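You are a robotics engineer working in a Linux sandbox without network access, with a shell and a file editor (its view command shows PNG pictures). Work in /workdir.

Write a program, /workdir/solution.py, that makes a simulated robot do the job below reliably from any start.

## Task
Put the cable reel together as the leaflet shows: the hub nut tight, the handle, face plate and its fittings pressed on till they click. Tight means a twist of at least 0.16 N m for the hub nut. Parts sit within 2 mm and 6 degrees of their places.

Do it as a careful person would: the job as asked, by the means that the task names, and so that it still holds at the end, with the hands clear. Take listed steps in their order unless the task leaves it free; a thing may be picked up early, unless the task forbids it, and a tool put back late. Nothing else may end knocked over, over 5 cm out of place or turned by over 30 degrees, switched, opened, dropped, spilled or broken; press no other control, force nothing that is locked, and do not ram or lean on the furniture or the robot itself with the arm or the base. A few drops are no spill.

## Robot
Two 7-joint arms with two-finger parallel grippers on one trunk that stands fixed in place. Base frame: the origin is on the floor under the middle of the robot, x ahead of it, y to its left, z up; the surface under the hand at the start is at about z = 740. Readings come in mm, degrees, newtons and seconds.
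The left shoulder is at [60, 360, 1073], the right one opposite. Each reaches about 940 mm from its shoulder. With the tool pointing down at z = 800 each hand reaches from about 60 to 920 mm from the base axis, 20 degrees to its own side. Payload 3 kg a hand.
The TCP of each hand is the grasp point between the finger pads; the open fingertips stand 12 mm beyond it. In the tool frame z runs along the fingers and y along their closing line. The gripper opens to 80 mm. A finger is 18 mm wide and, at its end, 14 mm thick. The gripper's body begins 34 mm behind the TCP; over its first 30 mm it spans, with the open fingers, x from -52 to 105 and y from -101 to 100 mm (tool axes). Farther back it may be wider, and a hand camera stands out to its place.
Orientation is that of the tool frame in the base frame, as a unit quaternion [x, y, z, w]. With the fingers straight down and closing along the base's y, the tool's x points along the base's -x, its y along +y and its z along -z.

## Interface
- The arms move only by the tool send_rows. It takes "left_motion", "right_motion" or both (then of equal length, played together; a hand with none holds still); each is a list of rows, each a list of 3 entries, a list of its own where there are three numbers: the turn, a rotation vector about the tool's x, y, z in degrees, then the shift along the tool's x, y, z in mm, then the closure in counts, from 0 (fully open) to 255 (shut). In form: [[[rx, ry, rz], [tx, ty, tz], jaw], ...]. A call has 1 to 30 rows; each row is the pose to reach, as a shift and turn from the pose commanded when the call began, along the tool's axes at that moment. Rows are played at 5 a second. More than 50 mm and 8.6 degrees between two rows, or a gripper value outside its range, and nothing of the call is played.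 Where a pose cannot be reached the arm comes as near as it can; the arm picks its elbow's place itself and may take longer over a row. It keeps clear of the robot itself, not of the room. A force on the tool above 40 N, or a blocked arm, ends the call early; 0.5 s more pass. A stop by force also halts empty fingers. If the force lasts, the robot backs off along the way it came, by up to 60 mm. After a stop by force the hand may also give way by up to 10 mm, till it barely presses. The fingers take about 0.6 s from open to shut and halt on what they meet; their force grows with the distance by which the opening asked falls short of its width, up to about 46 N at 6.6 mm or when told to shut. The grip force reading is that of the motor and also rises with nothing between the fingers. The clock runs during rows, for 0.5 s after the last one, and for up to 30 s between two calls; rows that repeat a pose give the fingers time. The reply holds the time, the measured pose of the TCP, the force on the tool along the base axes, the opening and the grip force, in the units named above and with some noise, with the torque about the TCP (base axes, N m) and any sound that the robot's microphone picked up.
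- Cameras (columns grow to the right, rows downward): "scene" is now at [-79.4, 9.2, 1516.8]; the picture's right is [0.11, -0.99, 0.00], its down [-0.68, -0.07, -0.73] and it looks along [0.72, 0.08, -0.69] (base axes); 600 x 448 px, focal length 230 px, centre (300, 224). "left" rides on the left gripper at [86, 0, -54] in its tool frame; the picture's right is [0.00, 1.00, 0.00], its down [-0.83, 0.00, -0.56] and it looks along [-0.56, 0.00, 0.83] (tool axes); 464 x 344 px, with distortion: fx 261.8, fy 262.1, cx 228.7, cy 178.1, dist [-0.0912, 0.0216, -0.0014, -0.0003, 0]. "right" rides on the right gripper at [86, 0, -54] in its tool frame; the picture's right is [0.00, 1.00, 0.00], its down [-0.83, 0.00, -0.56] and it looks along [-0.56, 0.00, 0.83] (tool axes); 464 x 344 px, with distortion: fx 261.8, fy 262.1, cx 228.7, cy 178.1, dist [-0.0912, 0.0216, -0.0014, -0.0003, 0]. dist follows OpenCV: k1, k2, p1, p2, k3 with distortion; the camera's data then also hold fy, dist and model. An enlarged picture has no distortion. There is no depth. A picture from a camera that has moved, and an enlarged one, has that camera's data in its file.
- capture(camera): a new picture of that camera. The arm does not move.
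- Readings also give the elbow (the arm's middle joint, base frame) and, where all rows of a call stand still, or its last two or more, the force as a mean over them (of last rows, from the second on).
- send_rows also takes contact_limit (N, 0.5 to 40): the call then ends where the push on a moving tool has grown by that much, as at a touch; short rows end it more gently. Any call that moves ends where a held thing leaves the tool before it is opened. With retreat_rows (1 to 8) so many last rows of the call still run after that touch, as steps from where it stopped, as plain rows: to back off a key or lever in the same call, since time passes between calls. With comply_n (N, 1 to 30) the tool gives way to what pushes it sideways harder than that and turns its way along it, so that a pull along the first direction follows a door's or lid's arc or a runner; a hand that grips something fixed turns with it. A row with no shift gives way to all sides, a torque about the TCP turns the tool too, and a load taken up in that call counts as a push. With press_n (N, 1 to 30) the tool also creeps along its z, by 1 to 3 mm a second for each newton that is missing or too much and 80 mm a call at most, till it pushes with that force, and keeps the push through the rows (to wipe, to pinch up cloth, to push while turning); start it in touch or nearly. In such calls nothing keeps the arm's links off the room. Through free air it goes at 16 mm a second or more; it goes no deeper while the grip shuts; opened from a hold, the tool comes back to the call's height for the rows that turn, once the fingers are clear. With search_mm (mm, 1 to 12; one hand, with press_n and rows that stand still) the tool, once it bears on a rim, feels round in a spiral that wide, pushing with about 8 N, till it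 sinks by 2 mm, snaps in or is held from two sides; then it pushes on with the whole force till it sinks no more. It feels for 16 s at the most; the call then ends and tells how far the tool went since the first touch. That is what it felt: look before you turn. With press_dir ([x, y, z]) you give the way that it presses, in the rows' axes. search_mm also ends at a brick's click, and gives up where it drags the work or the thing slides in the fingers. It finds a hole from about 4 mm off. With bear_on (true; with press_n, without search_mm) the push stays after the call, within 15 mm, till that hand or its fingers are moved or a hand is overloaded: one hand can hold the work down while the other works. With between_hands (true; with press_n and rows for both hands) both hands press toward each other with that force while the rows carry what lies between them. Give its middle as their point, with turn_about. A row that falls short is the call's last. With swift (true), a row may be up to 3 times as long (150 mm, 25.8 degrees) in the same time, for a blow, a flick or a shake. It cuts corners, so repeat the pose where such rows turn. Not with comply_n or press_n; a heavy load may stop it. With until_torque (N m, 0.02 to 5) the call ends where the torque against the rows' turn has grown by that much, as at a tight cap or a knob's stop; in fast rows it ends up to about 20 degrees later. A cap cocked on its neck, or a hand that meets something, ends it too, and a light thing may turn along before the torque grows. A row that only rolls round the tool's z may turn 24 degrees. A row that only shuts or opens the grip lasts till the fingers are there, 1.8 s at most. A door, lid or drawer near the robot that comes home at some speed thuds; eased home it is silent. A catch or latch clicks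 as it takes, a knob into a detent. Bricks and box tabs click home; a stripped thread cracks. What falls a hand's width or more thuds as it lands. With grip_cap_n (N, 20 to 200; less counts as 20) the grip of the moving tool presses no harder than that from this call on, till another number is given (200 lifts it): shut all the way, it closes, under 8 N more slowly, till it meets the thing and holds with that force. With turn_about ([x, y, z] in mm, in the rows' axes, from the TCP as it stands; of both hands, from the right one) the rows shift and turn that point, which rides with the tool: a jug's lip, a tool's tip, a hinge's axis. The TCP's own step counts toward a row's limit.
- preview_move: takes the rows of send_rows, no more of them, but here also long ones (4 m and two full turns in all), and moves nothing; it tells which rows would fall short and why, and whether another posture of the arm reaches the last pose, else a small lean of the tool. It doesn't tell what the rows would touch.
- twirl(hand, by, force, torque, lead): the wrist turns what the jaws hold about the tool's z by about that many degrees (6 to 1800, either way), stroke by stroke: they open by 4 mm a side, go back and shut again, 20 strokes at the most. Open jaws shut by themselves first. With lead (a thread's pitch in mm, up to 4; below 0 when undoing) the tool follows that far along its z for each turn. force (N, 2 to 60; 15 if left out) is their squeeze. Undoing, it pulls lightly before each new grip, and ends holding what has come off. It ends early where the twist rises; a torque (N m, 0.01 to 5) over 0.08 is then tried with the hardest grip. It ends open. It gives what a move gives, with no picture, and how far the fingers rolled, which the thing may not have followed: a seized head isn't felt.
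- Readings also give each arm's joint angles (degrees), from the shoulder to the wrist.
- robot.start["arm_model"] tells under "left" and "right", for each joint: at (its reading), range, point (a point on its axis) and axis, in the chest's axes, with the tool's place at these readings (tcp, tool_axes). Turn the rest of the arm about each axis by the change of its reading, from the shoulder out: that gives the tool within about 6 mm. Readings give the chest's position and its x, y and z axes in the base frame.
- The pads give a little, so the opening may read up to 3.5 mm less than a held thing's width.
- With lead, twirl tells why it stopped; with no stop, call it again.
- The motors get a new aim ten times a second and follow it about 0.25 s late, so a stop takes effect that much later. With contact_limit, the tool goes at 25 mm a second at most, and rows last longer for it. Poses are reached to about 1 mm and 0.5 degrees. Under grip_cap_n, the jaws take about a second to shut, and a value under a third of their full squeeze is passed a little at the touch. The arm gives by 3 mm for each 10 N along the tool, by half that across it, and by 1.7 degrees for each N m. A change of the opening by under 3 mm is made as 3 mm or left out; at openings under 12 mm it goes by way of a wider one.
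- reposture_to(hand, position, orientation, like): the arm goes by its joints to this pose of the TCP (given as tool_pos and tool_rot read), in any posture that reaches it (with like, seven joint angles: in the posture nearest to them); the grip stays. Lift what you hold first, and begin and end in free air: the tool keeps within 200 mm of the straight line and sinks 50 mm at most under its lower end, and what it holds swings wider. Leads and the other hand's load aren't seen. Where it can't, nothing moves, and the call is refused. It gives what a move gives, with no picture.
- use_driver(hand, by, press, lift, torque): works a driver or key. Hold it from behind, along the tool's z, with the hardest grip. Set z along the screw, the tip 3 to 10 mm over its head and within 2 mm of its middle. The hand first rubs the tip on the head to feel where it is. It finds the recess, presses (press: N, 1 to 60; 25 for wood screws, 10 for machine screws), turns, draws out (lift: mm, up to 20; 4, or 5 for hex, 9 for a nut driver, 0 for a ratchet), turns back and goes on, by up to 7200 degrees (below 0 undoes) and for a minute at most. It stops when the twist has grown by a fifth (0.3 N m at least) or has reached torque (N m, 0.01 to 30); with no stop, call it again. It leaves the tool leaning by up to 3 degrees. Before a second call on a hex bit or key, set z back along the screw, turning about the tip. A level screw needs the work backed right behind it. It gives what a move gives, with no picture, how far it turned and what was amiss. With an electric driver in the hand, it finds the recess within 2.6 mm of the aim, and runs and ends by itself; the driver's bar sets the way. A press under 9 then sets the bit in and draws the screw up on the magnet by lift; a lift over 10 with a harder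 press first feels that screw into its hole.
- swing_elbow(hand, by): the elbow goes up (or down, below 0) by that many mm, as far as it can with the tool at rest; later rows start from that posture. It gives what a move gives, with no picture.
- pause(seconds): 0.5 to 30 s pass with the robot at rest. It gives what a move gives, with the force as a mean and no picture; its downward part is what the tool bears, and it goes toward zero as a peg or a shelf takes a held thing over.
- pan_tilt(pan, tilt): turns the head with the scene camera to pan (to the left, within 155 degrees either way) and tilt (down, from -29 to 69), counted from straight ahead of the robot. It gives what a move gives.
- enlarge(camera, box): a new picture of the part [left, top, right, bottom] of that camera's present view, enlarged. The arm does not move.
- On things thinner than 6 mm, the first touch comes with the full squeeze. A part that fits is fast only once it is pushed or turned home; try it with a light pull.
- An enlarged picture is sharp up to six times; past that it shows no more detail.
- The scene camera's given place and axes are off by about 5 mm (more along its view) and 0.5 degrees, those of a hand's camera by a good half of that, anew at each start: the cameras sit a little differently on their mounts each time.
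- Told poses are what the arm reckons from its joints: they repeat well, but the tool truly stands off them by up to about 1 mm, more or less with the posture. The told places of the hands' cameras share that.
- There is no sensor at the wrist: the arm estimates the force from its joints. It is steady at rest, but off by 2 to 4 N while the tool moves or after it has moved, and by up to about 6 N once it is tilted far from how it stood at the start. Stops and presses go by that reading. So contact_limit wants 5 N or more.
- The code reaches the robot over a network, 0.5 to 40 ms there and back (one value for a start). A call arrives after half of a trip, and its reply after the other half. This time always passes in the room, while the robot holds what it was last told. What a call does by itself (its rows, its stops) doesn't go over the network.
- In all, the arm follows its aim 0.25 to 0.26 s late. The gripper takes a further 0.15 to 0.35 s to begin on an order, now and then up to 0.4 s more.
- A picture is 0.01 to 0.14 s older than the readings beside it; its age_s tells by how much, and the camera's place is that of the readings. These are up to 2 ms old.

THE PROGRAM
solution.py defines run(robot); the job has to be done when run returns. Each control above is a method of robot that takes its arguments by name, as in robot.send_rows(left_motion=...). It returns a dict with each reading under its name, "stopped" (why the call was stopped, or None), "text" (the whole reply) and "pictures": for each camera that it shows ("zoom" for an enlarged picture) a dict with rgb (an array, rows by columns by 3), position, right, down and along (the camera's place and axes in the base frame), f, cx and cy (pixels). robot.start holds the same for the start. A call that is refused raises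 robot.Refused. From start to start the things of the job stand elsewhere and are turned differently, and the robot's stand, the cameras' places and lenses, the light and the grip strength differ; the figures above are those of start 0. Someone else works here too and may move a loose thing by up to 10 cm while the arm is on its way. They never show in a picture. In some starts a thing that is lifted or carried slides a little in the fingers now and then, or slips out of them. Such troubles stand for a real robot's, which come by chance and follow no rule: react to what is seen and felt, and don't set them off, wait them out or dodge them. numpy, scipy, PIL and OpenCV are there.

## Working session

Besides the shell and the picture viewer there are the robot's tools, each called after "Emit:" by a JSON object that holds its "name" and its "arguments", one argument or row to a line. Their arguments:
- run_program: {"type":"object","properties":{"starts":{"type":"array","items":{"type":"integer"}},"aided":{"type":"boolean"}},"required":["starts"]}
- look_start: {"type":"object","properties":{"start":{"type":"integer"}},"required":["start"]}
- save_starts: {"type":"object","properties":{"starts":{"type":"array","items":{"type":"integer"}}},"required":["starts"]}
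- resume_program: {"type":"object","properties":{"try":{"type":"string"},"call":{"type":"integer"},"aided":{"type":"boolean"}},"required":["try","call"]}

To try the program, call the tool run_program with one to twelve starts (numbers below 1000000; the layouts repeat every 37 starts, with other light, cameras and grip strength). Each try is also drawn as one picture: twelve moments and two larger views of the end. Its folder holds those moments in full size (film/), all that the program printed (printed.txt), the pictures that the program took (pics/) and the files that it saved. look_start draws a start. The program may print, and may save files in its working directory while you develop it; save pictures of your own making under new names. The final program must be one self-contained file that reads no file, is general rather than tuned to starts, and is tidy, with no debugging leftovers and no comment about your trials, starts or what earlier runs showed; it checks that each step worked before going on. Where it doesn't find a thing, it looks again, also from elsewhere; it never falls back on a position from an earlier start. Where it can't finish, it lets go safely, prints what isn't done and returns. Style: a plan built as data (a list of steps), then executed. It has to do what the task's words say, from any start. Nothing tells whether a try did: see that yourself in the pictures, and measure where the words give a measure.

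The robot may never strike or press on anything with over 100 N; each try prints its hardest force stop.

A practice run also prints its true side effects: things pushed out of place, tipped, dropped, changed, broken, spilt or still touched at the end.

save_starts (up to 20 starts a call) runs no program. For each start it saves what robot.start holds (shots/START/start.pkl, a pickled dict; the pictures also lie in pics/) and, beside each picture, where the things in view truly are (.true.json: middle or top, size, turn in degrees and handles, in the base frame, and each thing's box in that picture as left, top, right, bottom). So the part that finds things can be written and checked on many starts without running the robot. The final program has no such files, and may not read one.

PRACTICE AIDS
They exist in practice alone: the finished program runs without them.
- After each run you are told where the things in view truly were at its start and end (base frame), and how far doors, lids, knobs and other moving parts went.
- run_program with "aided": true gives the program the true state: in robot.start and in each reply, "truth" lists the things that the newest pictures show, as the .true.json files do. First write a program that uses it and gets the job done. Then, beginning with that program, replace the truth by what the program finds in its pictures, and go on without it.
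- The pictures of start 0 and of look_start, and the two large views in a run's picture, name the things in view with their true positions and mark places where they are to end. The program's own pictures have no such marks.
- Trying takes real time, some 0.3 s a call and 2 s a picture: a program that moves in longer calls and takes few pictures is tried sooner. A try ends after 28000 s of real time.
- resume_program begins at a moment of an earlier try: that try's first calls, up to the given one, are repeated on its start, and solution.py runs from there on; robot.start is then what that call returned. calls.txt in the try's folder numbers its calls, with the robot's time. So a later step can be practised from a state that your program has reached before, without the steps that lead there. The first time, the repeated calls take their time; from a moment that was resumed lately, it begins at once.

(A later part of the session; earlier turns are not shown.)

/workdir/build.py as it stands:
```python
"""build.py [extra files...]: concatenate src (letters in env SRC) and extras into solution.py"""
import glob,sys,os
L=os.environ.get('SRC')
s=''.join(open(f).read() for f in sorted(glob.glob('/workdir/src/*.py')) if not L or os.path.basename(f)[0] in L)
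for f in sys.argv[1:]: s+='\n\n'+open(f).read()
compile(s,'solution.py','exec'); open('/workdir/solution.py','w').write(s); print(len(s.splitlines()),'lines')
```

```bash
cd /workdir && cat src/k_eyes.py src/e_arm.py; cat dev.py; cat sm.sh
```

```text
# ---------------------------------------------------------------- looking

FOUND, SEEN = 0.45, 0.3     # least scores of a part that was searched for, and of one that was expected there
TILES = [(left, top, left + 232, top + 172) for left in (0, 116, 232) for top in (0, 110)]
STATIONS = [(-135, 225, 320), (-90, 110, 290), (-170, 330, 350)]    # of the left hand's surveys, from the board's middle


class Eyes:
    """Finds the board and the parts, and keeps the bench's record of them true."""

    def __init__(self, link, bench, mover):
        self.link, self.bench, self.mover, self.refuted = link, bench, mover, []

    def view(self, hand, points, pad, part):
        """A close view of some points of a part by the hand's camera."""
        hand.rest()
        camera = hand.pose @ hand.mount
        local = place(inverse(camera), points)
        picture = self.link.enlarge(hand.side, np.vstack([local + (pad, pad, 0), local - (pad, pad, 0)]))
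        blockers = self.bench.blockers(part, *self.bench.riders(part))
        return View(picture, camera, [(fingers(round(hand.gap)), hand.pose), *blockers], hand.tint)

    def panorama(self, hand, station):
        x, y, z = station
        self.mover.use(hand)
        hand.set_jaw(80)
        self.mover.travel(hand, self.bench.board @ tool_pose((x, y, z)))
        hand.rest()
        pictures = [self.link.zoom(hand.side, tile) for tile in TILES]
        view = stitched(pictures, hand.pose @ hand.mount, [(fingers(80), hand.pose)])
        view.tint = hand.tint = tint_of(view, self.bench.board)
        return view

    def calibrate(self, hand):
        """Find how the camera sits on its hand, from its view of the finger pads over the mat."""
        best = Fit(np.eye(4))
        for x, y, yaw in ((-110, 150, -90), (-60, 230, -40), (-110, 60, -130)):
            self.mover.travel(hand, self.bench.board @ tool_pose((x, hand.sign * y, 150), hand.sign * yaw), gap=42)
            hand.rest()
            pads, views = finger_pads(hand.gap), []
            for side in SIDES:
                local = place(inverse(CAMERA_MOUNT), pads.creases[side * pads.creases[:, 1] > 0, :3])
                views.append(View(self.link.enlarge(hand.side, np.vstack([local + (9, 9, 0), local - (9, 9, 0)])), CAMERA_MOUNT))
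            for offset in lattice((-4, 0, 4), (-4, 0, 4), (-6, 0, 6)) @ CAMERA_MOUNT[:3, :3].T:
                result = fit(pads, shift(*offset), views, (2.5, 2.5, 5, 0.3, 0.3, 0.3), 2.5, np.eye(4), CAMERA_MOUNT)
                if result.score > best.score:
                    best = fit(pads, result.pose, views, (2.5, 2.5, 5, 0.3, 0.3, 0.3), 0.8, np.eye(4), CAMERA_MOUNT)
                    best.score = max(best.score, result.score)
            if best.score > 0.5:
                break
        hand.mount = inverse(best.pose) @ CAMERA_MOUNT

    def find_board(self):
        """Find the board from the head, then closely from both hands; returns the hands' views."""
        for hand in self.mover.hands:
            self.mover.park(hand)
        for pan, tilt, box in ((5, 46, (130, 97, 470, 351)), (15, 42, (70, 52, 530, 396)), (-10, 50, (70, 52, 530, 396))):
            self.link.call("pan_tilt", pan=pan, tilt=tilt)
            picture = self.link.zoom("scene", box)
            camera = shift(*picture["position"])
            camera[:3, :3] = np.transpose([picture[axis] for axis in ("right", "down", "along")])
            rough, views = board_in(View(picture, trued(camera))), []
            if rough.score > 0.1:
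                self.bench.board = rough.pose
                for hand in self.mover.hands:
                    self.calibrate(hand)
                    views.append(self.panorama(hand, np.multiply(STATIONS[0], (1, hand.sign, 1))))
                close = board_near(rough.pose, views)
                if close.score > 0.25:
                    self.bench.board = close.pose
                    return views
        raise Setback("the work board isn't to be seen")

    def take_stock(self, views, kinds, least=FOUND, ceiling=BOARD_TOP + 3):
        """Search the views for one more part of each of the kinds; returns those that show."""
        bench, scans, found = self.bench, [Scan(view) for view in views], []
        for kind in kinds:
            for scan in scans:
                scan.allow_for(bench.blockers(), keep_surfaces=ceiling > BOARD_TOP + 3)
            spots = spots_on(bench, kind)
            for middle, radius in ([(part.middle, kind.solid.radius) for part in bench.parts if part.kind is kind]
                                   + [(middle, 12) for other, middle in self.refuted if other is kind]):
                spots = spots[np.linalg.norm((spots - middle)[:, :2], axis=1) > radius]
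            result = search(kind, scans, bench, bench.relief(), spots, ceiling=ceiling)
            if result.score > least:
                is_plain = slack_of(kind, result.pose, bench) is FLAT and result.score > 0.55 and kind is not WINDING_PEG
                found.append(Part(kind, result.pose, is_sure=is_plain and ceiling < BOARD_TOP + 4))
                bench.parts.append(found[-1])
        return found

    def survey(self):
        """Find the board and all parts, from further places as long as some don't show."""
        self.bench.parts.clear()
        self.take_stock(self.find_board(), self.bench.missing())
        for hand, station in self.stations()[2:]:
            if self.bench.missing():
                self.take_stock([self.panorama(hand, station)], self.bench.missing())

    def stations(self):
        return [(hand, np.multiply(station, (1, hand.sign, 1))) for station in STATIONS for hand in self.mover.hands]

    def find(self, kind):
        """Look for a part whose place isn't known: around where it was, from other places, then on top of things."""
        stations, views = self.stations(), []
        if kind in self.bench.last_seen:
            x, y, _ = place(inverse(self.bench.board), self.bench.last_seen.pop(kind))
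            station = np.array([np.clip(x - 150, -170, -60), np.clip(y, -380, 380), 290])
            tool = (self.bench.board @ tool_pose(station))[None]
            stations.insert(0, (min(self.mover.hands, key=lambda hand: hand.strain(tool)[0] + (hand is not self.mover.active)), station))
        for hand, station in stations:
            views.append(self.panorama(hand, station))
            for part in self.take_stock(views[-1:], [kind]):
                if self.make_sure(part):
                    return part
        for ceiling in 3 * (BOARD_TOP + 95, BOARD_TOP + 3):
            for part in self.take_stock(views, [kind], SEEN, ceiling):
                if self.make_sure(part):
                    return part
        self.refuted.clear()
        self.bench.last_seen.pop(kind, None)
        raise Setback(f"the {kind.name} isn't to be seen")

    def refute(self, part):
        """Strike off a part that isn't where it seemed to be."""
        self.refuted.append((part.kind, part.middle))
        self.bench.lose(part)

    def find_reel(self, shell):
        """Find the reel anew, by the topmost of its large parts."""
        bench, members = self.bench, self.bench.joined_to(shell)
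        top = [part for kind in (FACE_PLATE, WINDING_DRUM, REEL_SHELL) for part in members if part.kind is kind][0]
        stand = Relief(bench.board, [])
        stand.heights += top.pose[2, 3] - shell.pose[2, 3]
        for hand, station in self.stations():
            view = self.panorama(hand, station)
            scan = Scan(view)
            result = search(top.kind, [scan], bench, stand, spots_on(bench, top.kind), ceiling=top.pose[2, 3] + 3)
            if result.score > FOUND - 0.05:
                shell.seen_at(result.pose @ inverse(top.pose) @ shell.pose)
                if top.kind is WINDING_DRUM:
                    scan.allow_for(bench.blockers(shell), keep_surfaces=True)
                    shell.seen_at(best_fit(REEL_SHELL, shell.pose, [view], FLAT, 3, scan).pose)
                return

    def make_sure(self, part):
        """Inspect a part unless it is known how it lies, and again if it was out of the views' middle."""
        for _ in range(3):
            if part.is_sure or not self.inspect(part):
                return part.is_sure
        return part.is_sure

    def inspect(self, part):
        """See how a loose part lies, from two sides; returns whether it is there."""
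        bench, kind, views = self.bench, part.kind, []
        distance = 135 + kind.solid.radius
        price, hand, *tools = self.mover.planner.viewpoints(part, part.middle, distance, self.mover.active)
        if not np.isfinite(price):
            raise Setback(f"the {kind.name} lies out of reach")
        for tool in sorted(tools, key=lambda pose: norm(turn_between(hand.pose, pose))):
            self.mover.travel(hand, tool, gap=60)
            views.append(self.view(hand, [part.middle], kind.solid.radius + 14, part))
        if bench.overhang(part.middle).max() > -kind.solid.radius - 10:
            edges = [view.shrunk(0.5) for view in views]
            for view in edges:
                view.blockers.append((kind.solid, part.pose))
            bench.board = fit(BOARD, bench.board, edges, (1, 1, 0.01, 0.01, 0.01, 0.02), 2.5).pose
        spots = part.middle + lattice(np.arange(-12, 13, 2), np.arange(-12, 13, 2), [0])
        scans = [Scan(view, distance) for view in views]
        results = [search(kind, scans, bench, bench.relief(part), spots, views, ceiling=BOARD_TOP + 95, slack=LOOSE),
                   best_fit(kind, part.pose, views, LOOSE, 4, scans[0])]
        if kind.is_round and kind is not WINDING_DRUM:
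            results.append(search_freely(kind, scans, part.middle))
        result = max((fit(kind.solid, result.pose, views, LOOSE, 0.8) for result in results), key=lambda result: result.score)
        if result.score < kind.proof:
            self.refute(part)
            return False
        part.is_sure = norm(place(result.pose, kind.solid.middle) - part.middle) < 15
        part.placing = bench.settled(kind, righted(kind, result.pose, views), 4)
        return True

    def refit(self, part, view, slack, reach, axes=np.eye(4)):
        """A fit of a part near its known pose, with a wider search if that is poor."""
        shape = self.bench.shape(part)

        def best_of(anchors, known=None):
            fits = [(fit(shape, anchor, [view], slack, reach, axes=axes), anchor) for anchor in anchors]
            return max(fits + ([known] if known else []), key=lambda pair: pair[0].evidence + 12 * (pair is known))

        best = best_of([part.pose])
        if best[0].score < 0.5 and part.holder is None:
            best = best_of([shift(*(1.7 * reach * compass(angle))) @ part.pose for angle in range(0, 360, 45)], best)
        if part.kind.twists:
            best = best_of([moved_to(part.pose, best[0].pose[:3, 3]) @ rot_z(angle) for angle in part.kind.twists], best)
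        result = fit(shape, best[0].pose, [view], slack, 0.7, best[1], axes)
        return Fit(righted(part.kind, result.pose, [view]), result.score, result.points)

    def look(self, hand, part, slack, reach=2.5):
        """Correct a part's pose by a close view; returns whether it is there."""
        points = place(part.pose, part.kind.solid.creases[:, :3])
        result = self.refit(part, self.view(hand, points, 3 + reach, part), slack, reach)
        if result.score > SEEN and result.points > 30:
            part.seen_at(result.pose)
        return result.score > SEEN and result.points > 30

    def look_in_hand(self, hand, part):
        """Find how the part sits in the fingers; returns whether that could be seen."""
        view = self.view(hand, place(part.pose, part.kind.solid.creases[:, :3]), 7, part)
        result = self.refit(part, view, (1, 1, 1, 1.5, 1.5, 1.5), 1.5, hand.pose)
        if result.score < 0.45:
            known = part.placing
            for x, z, turn in lattice((-4, 0, 4), (-3, 0, 3, 7), (-10, 0, 10)):
                part.placing = shift(x, 0, z + PAD_CENTRE) @ rot_y(turn) @ shift(z=-PAD_CENTRE) @ known
                other = fit(part.kind.solid, part.pose, [view], (3, 1, 3, 2, 6, 2), 2.5, axes=hand.pose)
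                result = other if other.score > result.score + 0.08 else result
            part.placing = known
        if result.score > SEEN:
            part.seen_at(righted(part.kind, result.pose, [view]))
        return result.score > SEEN


# ---------------------------------------------------------------- the arms

class Setback(Exception):
    """A step went wrong, and may be tried anew."""


POINTING_DOWN = rot_y(180)
UPPER_ARM, FOREARM, FOREARM_BEND, WRIST_OFFSET, WRIST_TO_TOOL = 326.6, 392.8, 12.1, 88.0, 207.0
EASY_POSTURE = (0, -30, 0, 150, 0, 60, 0)
ROLL_RANGE = (-192.0, 102.0)    # of the last joint, clear of its ends


def tool_pose(position, yaw=0.0, lean=0.0):
    """Fingers down; at yaw 0 the camera is on the robot's side, and a lean above 0 raises it."""
    return shift(*position) @ rot_z(yaw) @ POINTING_DOWN @ rot_y(lean)


def split_turn(pose):
    """A tool's orientation as its swing away from pointing down and its yaw."""
    swing = swung(-UP, pose[:3, 2])
    return turn_between(np.eye(4), swing), heading(-(swing.T @ pose)[:3, 0])


class Hand:
    """One arm with its gripper and camera."""

    def __init__(self, link, side):
        self.link, self.side, self.sign = link, side, 1 if side == "left" else -1
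        model = link.robot.start["arm_model"][side]
        self.shoulder = np.array(link.robot.start["chest position"], float) + model["point"][0]
        self.mount, self.tint, self.aim, self.jaw = CAMERA_MOUNT, 1.0, self.pose, 0

    def reading(self, name):
        return np.array(self.link.readings[f"{self.side}_{name}"], float)

    @property
    def pose(self):
        pose = shift(*self.reading("tool_pos"))
        pose[:3, :3] = Rotation.from_quat(self.reading("tool_rot")).as_matrix()
        return pose

    @property
    def gap(self):
        return float(self.reading("finger_gap"))

    @property
    def force(self):
        return self.reading("force")

    def posture(self, poses):
        """Stretch (mm), forearm twist, wrist bend and roll with the elbow up, for an array of tool poses."""
        fingers, flange = poses[:, :3, 2], poses[:, :3, 3] - WRIST_TO_TOOL * poses[:, :3, 2] - self.shoulder
        offset = unit(flange * (1, 1, 0))
        for _ in range(6):
            wrist = flange - WRIST_OFFSET * offset
            stretch, ahead = np.linalg.norm(wrist, axis=1), unit(wrist * (1, 1, 0))
            corner = (stretch ** 2 + FOREARM ** 2 - UPPER_ARM ** 2) / (2 * stretch * FOREARM)
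            pitch = np.arcsin(wrist[:, 2] / stretch) - np.arccos(np.clip(corner, -1, 1)) - np.radians(FOREARM_BEND)
            forearm = ahead * np.cos(pitch)[:, None] + UP * np.sin(pitch)[:, None]
            hinge = unit(np.cross(forearm, fingers))
            offset = np.cross(fingers, hinge)
        twist = np.degrees(np.arccos(np.clip((hinge * np.cross(UP, ahead)).sum(1), -1, 1)))
        bend = np.degrees(np.arccos(np.clip((forearm * fingers).sum(1), -1, 1)))
        roll = np.degrees(np.arctan2((offset * poses[:, :3, 1]).sum(1), -(offset * poses[:, :3, 0]).sum(1)))
        return stretch, twist, bend, wrap(-self.sign * roll + 45) - 45

    def strain(self, poses):
        """How awkward each tool pose is for this arm: 0 at ease, infinite out of reach."""
        stretch, twist, bend, roll = self.posture(poses)
        spare_roll = np.minimum(roll - ROLL_RANGE[0], ROLL_RANGE[1] - roll)
        cost = ((np.maximum(stretch - 660, 0) / 25) ** 2 + (np.maximum(30 - bend, 0) / 10) ** 2
                + (np.maximum(twist - 70, 0) / 25) ** 2 + (np.maximum(25 - spare_roll, 0) / 20) ** 2
                + 0.3 * (roll / 180) ** 2)
        fine = (stretch > 235) & (stretch < 708) & (bend > 7) & (bend < 150) & (twist < 115) & (spare_roll > 0)
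        return np.where(fine, cost, np.inf)

    def line(self, start, end, speed):
        """Poses a row apart from start to end, turning the way that the wrist allows."""
        (swing_a, yaw_a), (swing_b, yaw_b) = split_turn(start), split_turn(end)
        rolls = self.posture(np.array([start, end]))[3]
        if start is self.aim:
            rolls[0] += 360 * round((self.reading("joint angles")[6] - rolls[0]) / 360)
        roll_a, roll_b = self.sign * rolls
        sweep = wrap(heading(end[:3, 3] - self.shoulder) - heading(start[:3, 3] - self.shoulder))
        turn = roll_b - roll_a + sweep + wrap(yaw_b - yaw_a - (roll_b - roll_a + sweep))
        count = int(max(norm(end[:3, 3] - start[:3, 3]) / (speed / 5), (abs(turn) + norm(swing_b - swing_a)) / 7.5)) + 1
        shares = np.arange(1, count + 1) / count
        if count > 1:
            shares = np.r_[0.35 / count, shares[:-1], 1 - 0.35 / count, 1]
        return [shift(*(start[:3, 3] + s * (end[:3, 3] - start[:3, 3]))) @ spin(swing_a + s * (swing_b - swing_a))
                @ rot_z(yaw_a + s * turn) @ POINTING_DOWN for s in shares]

    def play(self, poses, **options):
        """Send the tool through the poses; returns why it stopped early, if it did."""
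        for first in range(0, len(poses), 20):
            back = inverse(self.aim)
            steps = [back @ pose for pose in poses[first:first + 20]]
            rows = [[turn_between(np.eye(4), step).tolist(), step[:3, 3].tolist(), self.jaw] for step in steps]
            reply = self.link.call("send_rows", **{f"{self.side}_motion": rows}, **options)
            self.aim = trued(poses[first + len(steps) - 1])
            if reply["stopped"] or "press_n" in options:
                self.aim = self.pose
            if reply["stopped"]:
                return reply["stopped"]
        return None

    def trust_reading(self, share):
        """Rows count from the commanded pose, which is never told: keep its estimate near the measured one."""
        error = np.r_[self.pose[:3, 3] - self.aim[:3, 3], turn_between(self.aim, self.pose)]
        far = norm(error[:3]) > 1.5 or norm(error[3:]) > 0.8
        self.aim = nudged(self.aim, error * (1.0 if far else share), self.aim[:3, 3])

    def move(self, *poses, speed=220.0, **options):
        """Go through free air, in straight lines."""
        path = [pose for a, b in zip((self.aim, *poses), poses) for pose in self.line(a, b, speed)]
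        stopped = self.play(path + path[-1:], **options)
        self.trust_reading(0.4)
        return stopped

    def settle(self, pose, point=(0, 0, 0), tolerance=0.2, tries=6):
        """Bring a point of the tool to within the tolerance, sideways, of where the pose has it."""
        for _ in range(tries):
            error = place(pose, point) - place(self.pose, point)
            if norm(error[:2]) < tolerance and abs(error[2]) < 0.6 and norm(turn_between(self.pose, pose)) < 0.35:
                return
            self.trust_reading(0.6)
            self.move(pose, speed=40)

    @property
    def upper_arm_twist(self):
        """How far the arm has strayed from holding its elbow up."""
        return abs(self.reading("joint angles")[2])

    def straighten(self, pose):
        """Go to a pose in free air with the elbow up, if it has strayed."""
        if self.upper_arm_twist > 12:
            self.link.call("reposture_to", hand=self.side, position=pose[:3, 3].tolist(), like=list(EASY_POSTURE),
                           orientation=Rotation.from_matrix(pose[:3, :3]).as_quat().tolist())
            self.aim = self.pose

    def set_jaw(self, gap):
        """The opening to ask for with the next rows."""
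        self.jaw = int(np.clip(round(255 * (1 - gap / 80)), 0, 255))

    def open_to(self, gap):
        self.set_jaw(gap)
        return self.play([self.aim] * 3)

    def creep(self, pose, limit):
        """Go slowly to a pose, or until the tool touches something."""
        return self.play(self.line(self.aim, pose, 25), contact_limit=limit)

    def push(self, force, rows=6, **options):
        """Press straight down."""
        return self.play([self.aim] * rows, press_n=force, press_dir=(-self.aim[2, :3]).tolist(), **options)

    def ease(self):
        """End a push, which leaves the commanded pose far under the tool."""
        self.push(4, comply_n=1.5)
        self.aim = shift(z=-2.5) @ self.pose

    def rest(self):
        self.link.call("pause", seconds=0.5)

    def twist(self):
        """The torque on the tool about the upright, as a mean of some readings."""
        readings = []
        for _ in range(4):
            self.rest()
            readings.append(self.reading("moment")[2])
        return np.mean(readings)


class Link:
    """The line to the robot, with the newest readings and a count of the clips that hold."""

    def __init__(self, robot):
        self.robot, self.readings, self.clicks = robot, robot.start, 0

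    def call(self, name, **arguments):
        reply = getattr(self.robot, name)(**arguments)
        if "t" in reply:
            self.readings = reply
        heard = " ".join(line for line in reply["text"].splitlines() if line.startswith("heard"))
        self.clicks += heard.count("snap") + heard.count("click") - heard.count("pop")
        return reply

    def enlarge(self, camera, directions):
        """An enlarged picture that holds the given directions (in the camera's frame)."""
        lens = self.robot.start["pictures"][camera]
        size = np.array(lens["rgb"].shape[1::-1], float)
        flat = np.clip(directions[:, :2] / np.maximum(directions[:, 2:], 1.0), -1.4, 1.4)
        squared = (flat ** 2).sum(1, keepdims=True)
        k1, k2 = lens.get("dist", (0, 0))[:2]
        pixels = np.clip((lens["cx"], lens["cy"]) + lens["f"] * flat * (1 + k1 * squared + k2 * squared ** 2), 0, size)
        extent = size * np.clip((np.ptp(pixels, axis=0) / size).max(), 1 / 6, 1)
        corner = np.clip((pixels.min(0) + pixels.max(0) - extent) / 2, 0, size - extent)
        box = np.minimum(np.r_[corner, corner + extent], np.tile(size, 2))
        return self.zoom(camera, box)

    def zoom(self, camera, box):
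        return self.call("enlarge", camera=camera, box=[float(side) for side in box])["pictures"]["zoom"]


# ---- development logging (never part of the final program)
np.set_printoptions(suppress=True, linewidth=200, precision=1)
import time as _time, pickle as _pickle, os as _os
from PIL import Image as _Image
_S = dict(n=0, calls=0, link=None)
_logfile = open('dev.log', 'w')
def _log(*a): _print(f"[{_S['calls']} t{_S['link'].readings['t']:.0f}]" if _S['link'] else '', *a, file=_logfile, flush=True)
_print = print
def print(*a, **k):
    _print(*a, **k)
    if 'file' not in k:
        import sys, traceback
        _print(*a, file=_logfile, flush=True)
        if sys.exc_info()[0] and not issubclass(sys.exc_info()[0], Setback): traceback.print_exc(file=_logfile)
def _draw(view, solid, pose, name):
    im = (255 * (np.clip(view.rgb, 0, 255) / 255.) ** 0.6).astype('uint8')
    for so, po in (solid if isinstance(solid, list) else [(solid, pose)]):
        pts, px, n = view.outline(so, po)
        if len(px):
            o, s = view.edges_near(px, n, 3); hit = (s * np.exp(-0.5 * (o / 1.5) ** 2)).max(1)
            for p, h in zip(px, hit): cv2.circle(im, (int(p[0] * 16), int(p[1] * 16)), 10, (0, 255, 0) if h > 0.4 else (255, 0, 255), -1, cv2.LINE_AA, 4)
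    _S['n'] += 1; _Image.fromarray(im).save(f"v{_S['n']:03d}_{name.replace(' ', '_')}.jpg", quality=88); return f"v{_S['n']:03d}"
def _wrap(owner, name):
    def deco(f):
        old = getattr(owner, name) if owner else globals()[name]
        new = lambda *a, **k: f(old, *a, **k)
        setattr(owner, name, new) if owner else globals().__setitem__(name, new)
    return deco
_calls = None
@_wrap(Link, 'call')
def _(old, self, name, **k):
    global _calls
    _S['link'] = self; r = old(self, name, **k); _S['calls'] += 1
    _calls = _calls or open('calls.log', 'w')
    side = k.get('hand') or ('left' if 'left_motion' in k else 'right' if 'right_motion' in k else _S.get('side', 'left')); _S['side'] = side
    opts = {a: b for a, b in k.items() if a in ('press_n', 'search_mm', 'contact_limit', 'by')}
    heard = [l for l in r['text'].splitlines() if l.startswith('heard')]
    stop = (r.get('stopped') or '').replace('the force on the tool changed by as much as was asked', 'TOUCH').split('; the commanded')[0]
    if 't' in r:
        line = ' '.join(map(str, (name, side[0], opts or '', stop[:170], heard or '', np.array(r[f'{side}_tool_pos']), 'F', np.array(r[f'{side}_force']), 'Mz', r[f'{side}_moment'][2], 'gap', r[f'{side}_finger_gap'])))
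        print(_S['calls'], r['t'], line, 'elbow', np.array(r[f'{side}_elbow']), 'q', np.round(r[f'{side}_joint angles']).astype(int), len(k.get(f'{side}_motion', [])), file=_calls, flush=True)
        if stop or heard or k.get('press_n', 0) > 5 or name == 'twirl': _log('   ', line)
    return r
def _dump(eyes, hand, view, tag, without=()):
    b = eyes.bench
    parts = [(p.kind.name, p.pose, p.host and p.host.kind.name, p.holder is not None, p in without) for p in b.parts]
    _pickle.dump(dict(png=cv2.imencode('.png', np.clip(view.rgb + 0.5, 0, 255).astype('uint8'))[1], f=view.f, cx=view.centre[0] + .5, cy=view.centre[1] + .5, pose=view.pose, tint=view.tint, tool=hand.pose, gap=hand.gap, side=hand.side, board=b.board, parts=parts),
                 open(f"d{_S['calls']:04d}_{tag}.pkl", 'wb'))
@_wrap(Eyes, 'view')
def _(old, self, hand, points, pad, part):
    v = old(self, hand, points, pad, part); _dump(self, hand, v, 'view', [part] + self.bench.riders(part)); return v
@_wrap(Eyes, 'panorama')
def _(old, self, hand, station):
    v = old(self, hand, station); _dump(self, hand, v, 'pano'); return v
@_wrap(Eyes, 'inspect')
def _(old, self, part):
    before = part.middle; r = old(self, part); _log('  inspected', part.kind.name, r, before, part.middle, f'tilt {tilt_of(part.kind.tidied(part.pose)):.0f}'); return r
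@_wrap(Eyes, 'refit')
def _(old, self, part, view, slack, reach, *a):
    before = part.pose; r = old(self, part, view, slack, reach, *a); m = part.kind.solid.middle
    _log('  see', part.kind.name, 'held' if part.holder else '', f'{r.score:.2f}/{r.points}', place(r.pose, m) - place(before, m), turn_between(before, r.pose), _draw(view, self.bench.shape(part), r.pose, part.kind.name)); return r
@_wrap(None, 'search')
def _(old, kind, scans, bench, relief, spots, views=None, **k):
    r = old(kind, scans, bench, relief, spots, views, **k)
    _log('  search', kind.name, f'{r.score:.2f}', place(r.pose, kind.solid.middle), f'tilt {tilt_of(kind.tidied(r.pose)):.0f} head {heading(r.pose[:3,2]):.0f} yaw {heading(r.pose[:3,0]):.0f}', [_draw(v, kind.solid, r.pose, 'inspect') for v in views or []]); return r
@_wrap(Eyes, 'take_stock')
def _(old, self, views, kinds, *a):
    r = old(self, views, kinds, *a)
    for v in views[-2:]: b = v.blockers; v.blockers = b[:1]; _draw(v, [(BOARD, self.bench.board)] + self.bench.blockers(), None, 'stock'); v.blockers = b
    return r
@_wrap(Eyes, 'calibrate')
def _(old, self, hand):
    old(self, hand); c = inverse(CAMERA_MOUNT) @ hand.mount; _log('  mount', hand.side, c[:3, 3], turn_between(np.eye(4), c))
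@_wrap(Fitter, 'take')
def _(old, self, part, hop):
    _log(' take', part.kind.name, hop.hand.side, f'price {hop.price:.1f} last {hop.is_last} width {hop.width} lean', *(f'{tilt_of(p @ hop.grasp @ POINTING_DOWN):.0f}' for p in (hop.start, hop.end)), part.middle, hop.end[:3, 3]); return old(self, part, hop)
@_wrap(Mover, 'grip')
def _(old, self, hand, part, width):
    old(self, hand, part, width); _log('  grip', hand.gap, hand.force)
@_wrap(Mover, 'release')
def _(old, self, hand, part, host=None):
    _log('  release', part.kind.name, (inverse(host.pose) @ part.pose)[:3, 3] if host else part.middle, hand.force); old(self, hand, part, host)
@_wrap(Planner, 'better_place')
def _(old, self, shell, work):
    r = old(self, shell, work); _log(' better', shell.pose[:2, 3], r and (r[0].kind.name, r[1].hand.side, round(r[1].price, 1), r[1].end[:2, 3], round(heading((r[1].end @ inverse(r[1].start))[:3, 0])))); return r
@_wrap(None, 'carry_out')
def _(old, step, fitter, setbacks):
    _S['link'] = fitter.link; _log('STEP', step.title, f'cpu {_time.process_time():.0f}'); return old(step, fitter, setbacks)
#!/bin/bash
# summary of runs: sm.sh 022
for d in /workdir/runs/$1_start*; do echo "== $(basename $d) $(tail -1 $d/calls.txt)"; grep -v '^\[' $d/dev.log | cut -c1-220 | head -${2:-14}; done
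```

```bash
cd /workdir && python build.py dev.py && wc -l solution.py
```

```text
2397 lines
2397 solution.py
```

Emit:
{"name": "run_program", "arguments": {
  "starts": [10,15,16,17,18,19]
}}

```text
start 10: the program ran to its end; ended at 1048 s after 587 calls; force stops 0; side effects: none; picture: runs/026_start10/film.png
truly, at the start (base frame, mm): reel shell middle [801.0, 170.0, 775.0], turned -90.0 degrees; lead guide middle [635.0, 385.0, 770.0], turned -90.0 degrees; nylon washer middle [615.0, 320.0, 753.0], turned -90.0 degrees; nylon washer middle [639.0, 251.0, 753.0], turned -143.0 degrees; winding drum middle [864.0, 463.0, 768.0], turned -172.0 degrees; carrying handle middle [634.0, 469.0, 758.0], turned -144.0 degrees; hub nut middle [609.0, 144.0, 756.0], turned 65.0 degrees; face plate middle [859.0, -79.0, 762.0], turned -95.0 degrees; socket module middle [630.0, 5.0, 761.0], turned -90.0 degrees; reset cap middle [715.0, 39.0, 754.0], turned -150.0 degrees; pilot lens middle [732.0, -175.0, 754.0], turned 173.0 degrees; winding peg middle [564.0, -89.0, 753.0], turned -177.0 degrees; winding peg middle [610.0, -132.0, 761.0], turned -90.0 degrees; winding peg middle [638.0, -178.0, 756.0], turned 60.0 degrees; grey work board middle [750.0, 170.0, 744.0], turned -90.0 degrees; lifeboat middle [725.0, -380.0, 746.0], turned -90.0 degrees
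truly, at the end (base frame, mm): reel shell middle [694.0, 170.0, 775.0], turned -98.0 degrees; lead guide middle [691.0, 80.0, 779.0], turned -98.0 degrees; nylon washer middle [704.0, 168.0, 779.0], turned -36.0 degrees; nylon washer middle [704.0, 168.0, 762.0], turned -76.0 degrees; winding drum middle [703.0, 169.0, 785.0], turned -36.0 degrees; carrying handle middle [582.0, 185.0, 775.0], turned -98.0 degrees; hub nut middle [703.0, 168.0, 791.0], turned 152.0 degrees; face plate middle [703.0, 169.0, 810.0], turned -96.0 degrees; socket module middle [703.0, 169.0, 818.0], turned -96.0 degrees; reset cap middle [731.0, 216.0, 820.0], turned 4.0 degrees; pilot lens middle [720.0, 116.0, 820.0], turned -87.0 degrees; winding peg middle [776.0, 161.0, 827.0], turned -74.0 degrees; winding peg middle [660.0, 110.0, 827.0], turned -67.0 degrees; radar mast middle [725.0, -520.0, 758.0], turned -90.0 degrees; lifeboat middle [725.0, -450.0, 746.0], turned -90.0 degrees
The cable reel is put together.

start 15: the program ran to its end; ended at 1095 s after 636 calls; force stops 1, the hardest at 40 N; side effects: none; picture: runs/026_start15/film.png
truly, at the start (base frame, mm): reel shell middle [784.0, 12.0, 775.0], turned -60.0 degrees; lead guide middle [582.0, 58.0, 770.0], turned 176.0 degrees; nylon washer middle [528.0, 117.0, 753.0], turned -42.0 degrees; nylon washer middle [521.0, 51.0, 753.0], turned 21.0 degrees; winding drum middle [778.0, 282.0, 768.0], turned 48.0 degrees; carrying handle middle [586.0, 354.0, 758.0], turned -73.0 degrees; hub nut middle [540.0, -70.0, 756.0], turned 29.0 degrees; face plate middle [784.0, -251.0, 762.0], turned 4.0 degrees; socket module middle [540.0, -185.0, 761.0], turned -104.0 degrees; reset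 cap middle [635.0, -271.0, 754.0], turned -150.0 degrees; pilot lens middle [611.0, -416.0, 754.0], turned 139.0 degrees; winding peg middle [552.0, -116.0, 756.0], turned -89.0 degrees; winding peg middle [626.0, -367.0, 756.0], turned 20.0 degrees; winding peg middle [574.0, -456.0, 747.0], turned -31.0 degrees; lifeboat middle [675.0, -580.0, 746.0], turned -90.0 degrees; grey work board middle [700.0, -30.0, 744.0], turned -90.0 degrees
truly, at the end (base frame, mm): reel shell middle [638.0, 51.0, 775.0], turned -160.0 degrees; lead guide middle [557.0, 13.0, 779.0], turned -161.0 degrees; nylon washer middle [642.0, 42.0, 762.0], turned 65.0 degrees; nylon washer middle [642.0, 42.0, 779.0], turned 118.0 degrees; winding drum middle [642.0, 42.0, 785.0], turned 53.0 degrees; carrying handle middle [600.0, 158.0, 775.0], turned -161.0 degrees; hub nut middle [642.0, 42.0, 791.0], turned -128.0 degrees; face plate middle [642.0, 42.0, 810.0], turned -161.0 degrees; socket module middle [642.0, 42.0, 818.0], turned -161.0 degrees; reset cap middle [697.0, 38.0, 820.0], turned -142.0 degrees; winding peg middle [690.0, 97.0, 827.0], turned -126.0 degrees; winding peg middle [666.0, -27.0, 827.0], turned -55.0 degrees; lifeboat middle [675.0, -580.0, 746.0], turned -90.0 degrees; lifeboat middle [675.0, -650.0, 746.0], turned -90.0 degrees
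The cable reel is put together.

start 16: the program ran to its end; ended at 1103 s after 654 calls; force stops 0; side effects: none; picture: runs/026_start16/film.png
truly, at the start (base frame, mm): reel shell middle [772.0, 103.0, 775.0], turned 96.0 degrees; lead guide middle [556.0, 329.0, 770.0], turned 169.0 degrees; nylon washer middle [533.0, 219.0, 753.0], turned -179.0 degrees; nylon washer middle [529.0, 147.0, 753.0], turned -134.0 degrees; winding drum middle [828.0, 427.0, 768.0], turned -110.0 degrees; carrying handle middle [584.0, 449.0, 758.0], turned 117.0 degrees; hub nut middle [590.0, 53.0, 756.0], turned -122.0 degrees; face plate middle [760.0, -130.0, 762.0], turned -90.0 degrees; socket module middle [543.0, -63.0, 761.0], turned -34.0 degrees; reset cap middle [617.0, -87.0, 754.0], turned -95.0 degrees; pilot lens middle [621.0, -302.0, 745.0], turned 70.0 degrees; winding peg middle [525.0, 22.0, 756.0], turned 2.0 degrees; winding peg middle [628.0, -158.0, 756.0], turned -84.0 degrees; winding peg middle [552.0, -301.0, 747.0], turned -54.0 degrees; grey work board middle [700.0, 120.0, 744.0], turned -90.0 degrees; lifeboat middle [675.0, -430.0, 746.0], turned -90.0 degrees
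truly, at the end (base frame, mm): reel shell middle [709.0, 200.0, 775.0], turned 167.0 degrees; lead guide middle [620.0, 209.0, 779.0], turned 167.0 degrees; nylon washer middle [707.0, 190.0, 762.0], turned -154.0 degrees; nylon washer middle [707.0, 191.0, 770.0], turned -111.0 degrees; winding drum middle [707.0, 191.0, 793.0], turned -88.0 degrees; carrying handle middle [734.0, 310.0, 775.0], turned 167.0 degrees; hub nut middle [590.0, 53.0, 756.0], turned -122.0 degrees; face plate middle [760.0, -130.0, 762.0], turned -90.0 degrees; socket module middle [543.0, -63.0, 761.0], turned -34.0 degrees; reset cap middle [617.0, -87.0, 754.0], turned -95.0 degrees; pilot lens middle [621.0, -302.0, 745.0], turned 70.0 degrees; winding peg middle [525.0, 24.0, 756.0], turned 92.0 degrees; winding peg middle [630.0, -158.0, 756.0], turned 6.0 degrees; winding peg middle [552.0, -301.0, 747.0], turned -54.0 degrees; lifeboat middle [675.0, -500.0, 746.0], turned -90.0 degrees; lifeboat middle [675.0, -430.0, 746.0], turned -90.0 degrees
fit the nylon washer: the nylon washer slipped out of the fingers
fit the nylon washer: the nylon washer isn't to be seen
fit the winding drum: the winding drum doesn't sit in its place
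fit the winding drum: the winding drum doesn't sit in its place
fit the winding drum: the winding drum doesn't sit in its place
fit the winding drum: the winding drum doesn't sit in its place
fit the winding drum: the winding drum doesn't sit in its place
fit the winding drum: the winding drum doesn't sit in its place
fit the winding drum: the winding drum doesn't sit in its place
fit the winding drum: the winding drum doesn't sit in its place
Not done: fit the winding drum; fit the nylon washer; fit the hub nut; tighten the hub nut; bring the shell within reach; fit the face plate; fit the socket module; fit the reset cap; fit the pilot lens; fit the winding peg; fit the winding peg; fit the winding peg; turn the face plate's label toward the handle; make sure that all clips hold

start 17: the program ran to its end; ended at 1100 s after 636 calls; force stops 0; side effects: none; picture: runs/026_start17/film.png
truly, at the start (base frame, mm): reel shell middle [751.0, -30.0, 775.0], turned -90.0 degrees; lead guide middle [554.0, 112.0, 770.0], turned -95.0 degrees; nylon washer middle [567.0, 68.0, 753.0], turned -9.0 degrees; nylon washer middle [522.0, -24.0, 753.0], turned -59.0 degrees; winding drum middle [739.0, 248.0, 768.0], turned 113.0 degrees; carrying handle middle [549.0, 301.0, 758.0], turned -75.0 degrees; hub nut middle [556.0, -91.0, 756.0], turned -23.0 degrees; face plate middle [743.0, -238.0, 762.0], turned 0.0 degrees; socket module middle [549.0, -287.0, 761.0], turned -74.0 degrees; reset cap middle [615.0, -280.0, 754.0], turned -90.0 degrees; pilot lens middle [769.0, -382.0, 754.0], turned 75.0 degrees; winding peg middle [528.0, -404.0, 756.0], turned 1.0 degrees; winding peg middle [670.0, -419.0, 756.0], turned -74.0 degrees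; winding peg middle [604.0, -443.0, 747.0], turned -72.0 degrees; grey work board middle [700.0, -30.0, 744.0], turned -90.0 degrees
truly, at the end (base frame, mm): reel shell middle [642.0, -40.0, 775.0], turned -136.0 degrees; lead guide middle [584.0, -109.0, 779.0], turned -136.0 degrees; nylon washer middle [649.0, -47.0, 762.0], turned 23.0 degrees; nylon washer middle [648.0, -47.0, 779.0], turned -19.0 degrees; winding drum middle [648.0, -47.0, 785.0], turned 116.0 degrees; carrying handle middle [563.0, 41.0, 775.0], turned -136.0 degrees; hub nut middle [649.0, -47.0, 791.0], turned -10.0 degrees; face plate middle [648.0, -47.0, 810.0], turned -138.0 degrees; socket module middle [648.0, -47.0, 818.0], turned -138.0 degrees; reset cap middle [700.0, -30.0, 820.0], turned -65.0 degrees; pilot lens middle [626.0, -97.0, 820.0], turned 115.0 degrees; winding peg middle [671.0, 22.0, 827.0], turned -58.0 degrees; winding peg middle [697.0, -102.0, 827.0], turned -94.0 degrees; winding peg middle [577.0, -62.0, 827.0], turned 30.0 degrees; lifeboat middle [675.0, -580.0, 746.0], turned -90.0 degrees; lifeboat middle [675.0, -650.0, 746.0], turned -90.0 degrees
fit the winding drum: the fingers shut at 0.0 mm on the winding drum, not at 4.0 mm
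The cable reel is put together.

start 18: the program ran to its end; ended at 1142 s after 651 calls; force stops 0; side effects: none; picture: runs/026_start18/film.png
truly, at the start (base frame, mm): reel shell middle [745.0, 78.0, 775.0], turned 174.0 degrees; lead guide middle [501.0, 304.0, 770.0], turned 93.0 degrees; nylon washer middle [489.0, 226.0, 753.0], turned 12.0 degrees; nylon washer middle [467.0, 126.0, 752.0], turned -104.0 degrees; winding drum middle [720.0, 367.0, 768.0], turned 61.0 degrees; carrying handle middle [530.0, 467.0, 759.0], turned 149.0 degrees; hub nut middle [495.0, 38.0, 756.0], turned 147.0 degrees; face plate middle [746.0, -171.0, 762.0], turned -81.0 degrees; socket module middle [492.0, -131.0, 761.0], turned 0.0 degrees; reset cap middle [582.0, -121.0, 754.0], turned 119.0 degrees; pilot lens middle [654.0, -321.0, 754.0], turned 136.0 degrees; winding peg middle [522.0, -17.0, 756.0], turned -42.0 degrees; winding peg middle [585.0, -327.0, 756.0], turned -121.0 degrees; winding peg middle [511.0, -361.0, 747.0], turned -60.0 degrees; grey work board middle [651.0, 71.0, 744.0], turned -90.0 degrees; lifeboat middle [625.0, -480.0, 746.0], turned -90.0 degrees
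truly, at the end (base frame, mm): reel shell middle [683.0, 61.0, 775.0], turned -177.0 degrees; lead guide middle [594.0, 47.0, 779.0], turned 3.0 degrees; nylon washer middle [684.0, 51.0, 762.0], turned 6.0 degrees; nylon washer middle [684.0, 51.0, 779.0], turned 1.0 degrees; winding drum middle [684.0, 51.0, 785.0], turned 39.0 degrees; carrying handle middle [678.0, 174.0, 775.0], turned -177.0 degrees; hub nut middle [684.0, 51.0, 791.0], turned 129.0 degrees; face plate middle [684.0, 51.0, 810.0], turned -178.0 degrees; socket module middle [684.0, 51.0, 818.0], turned -178.0 degrees; reset cap middle [734.0, 30.0, 820.0], turned -4.0 degrees; winding peg middle [746.0, 89.0, 827.0], turned -87.0 degrees; winding peg middle [686.0, -22.0, 827.0], turned -104.0 degrees; winding peg middle [619.0, 86.0, 827.0], turned -159.0 degrees; lifeboat middle [625.0, -480.0, 746.0], turned -90.0 degrees; lifeboat middle [625.0, -550.0, 746.0], turned -90.0 degrees; radar mast middle [625.0, -620.0, 758.0], turned -90.0 degrees
fit the winding peg: the winding peg slipped out of the fingers
The cable reel is put together.

start 19: the program ran to its end; ended at 1153 s after 642 calls; force stops 0; side effects: none; picture: runs/026_start19/film.png
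truly, at the start (base frame, mm): reel shell middle [819.0, 93.0, 775.0], turned -110.0 degrees; lead guide middle [592.0, 248.0, 770.0], turned 84.0 degrees; nylon washer middle [579.0, 177.0, 753.0], turned -43.0 degrees; nylon washer middle [605.0, -32.0, 753.0], turned 176.0 degrees; winding drum middle [805.0, 407.0, 768.0], turned -53.0 degrees; carrying handle middle [628.0, 438.0, 758.0], turned -82.0 degrees; hub nut middle [619.0, 41.0, 756.0], turned 82.0 degrees; face plate middle [844.0, -161.0, 762.0], turned 168.0 degrees; socket module middle [606.0, -110.0, 761.0], turned 127.0 degrees; reset cap middle [700.0, -62.0, 754.0], turned 72.0 degrees; pilot lens middle [758.0, -314.0, 754.0], turned 153.0 degrees; winding peg middle [558.0, -260.0, 751.0], turned 140.0 degrees; winding peg middle [671.0, -338.0, 747.0], turned -93.0 degrees; winding peg middle [623.0, -260.0, 756.0], turned 68.0 degrees; grey work board middle [750.0, 70.0, 744.0], turned -90.0 degrees
truly, at the end (base frame, mm): reel shell middle [656.0, 159.0, 775.0], turned -159.0 degrees; lead guide middle [575.0, 117.0, 779.0], turned 21.0 degrees; nylon washer middle [659.0, 150.0, 779.0], turned -77.0 degrees; nylon washer middle [659.0, 150.0, 762.0], turned -169.0 degrees; winding drum middle [659.0, 150.0, 785.0], turned -83.0 degrees; carrying handle middle [614.0, 264.0, 775.0], turned -159.0 degrees; hub nut middle [659.0, 150.0, 791.0], turned 38.0 degrees; face plate middle [659.0, 150.0, 810.0], turned -157.0 degrees; socket module middle [659.0, 150.0, 818.0], turned -157.0 degrees; reset cap middle [713.0, 149.0, 820.0], turned 118.0 degrees; winding peg middle [687.0, 82.0, 827.0], turned -73.0 degrees; winding peg middle [703.0, 208.0, 827.0], turned -6.0 degrees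; lifeboat middle [725.0, -480.0, 746.0], turned -90.0 degrees
The cable reel is put together.
```

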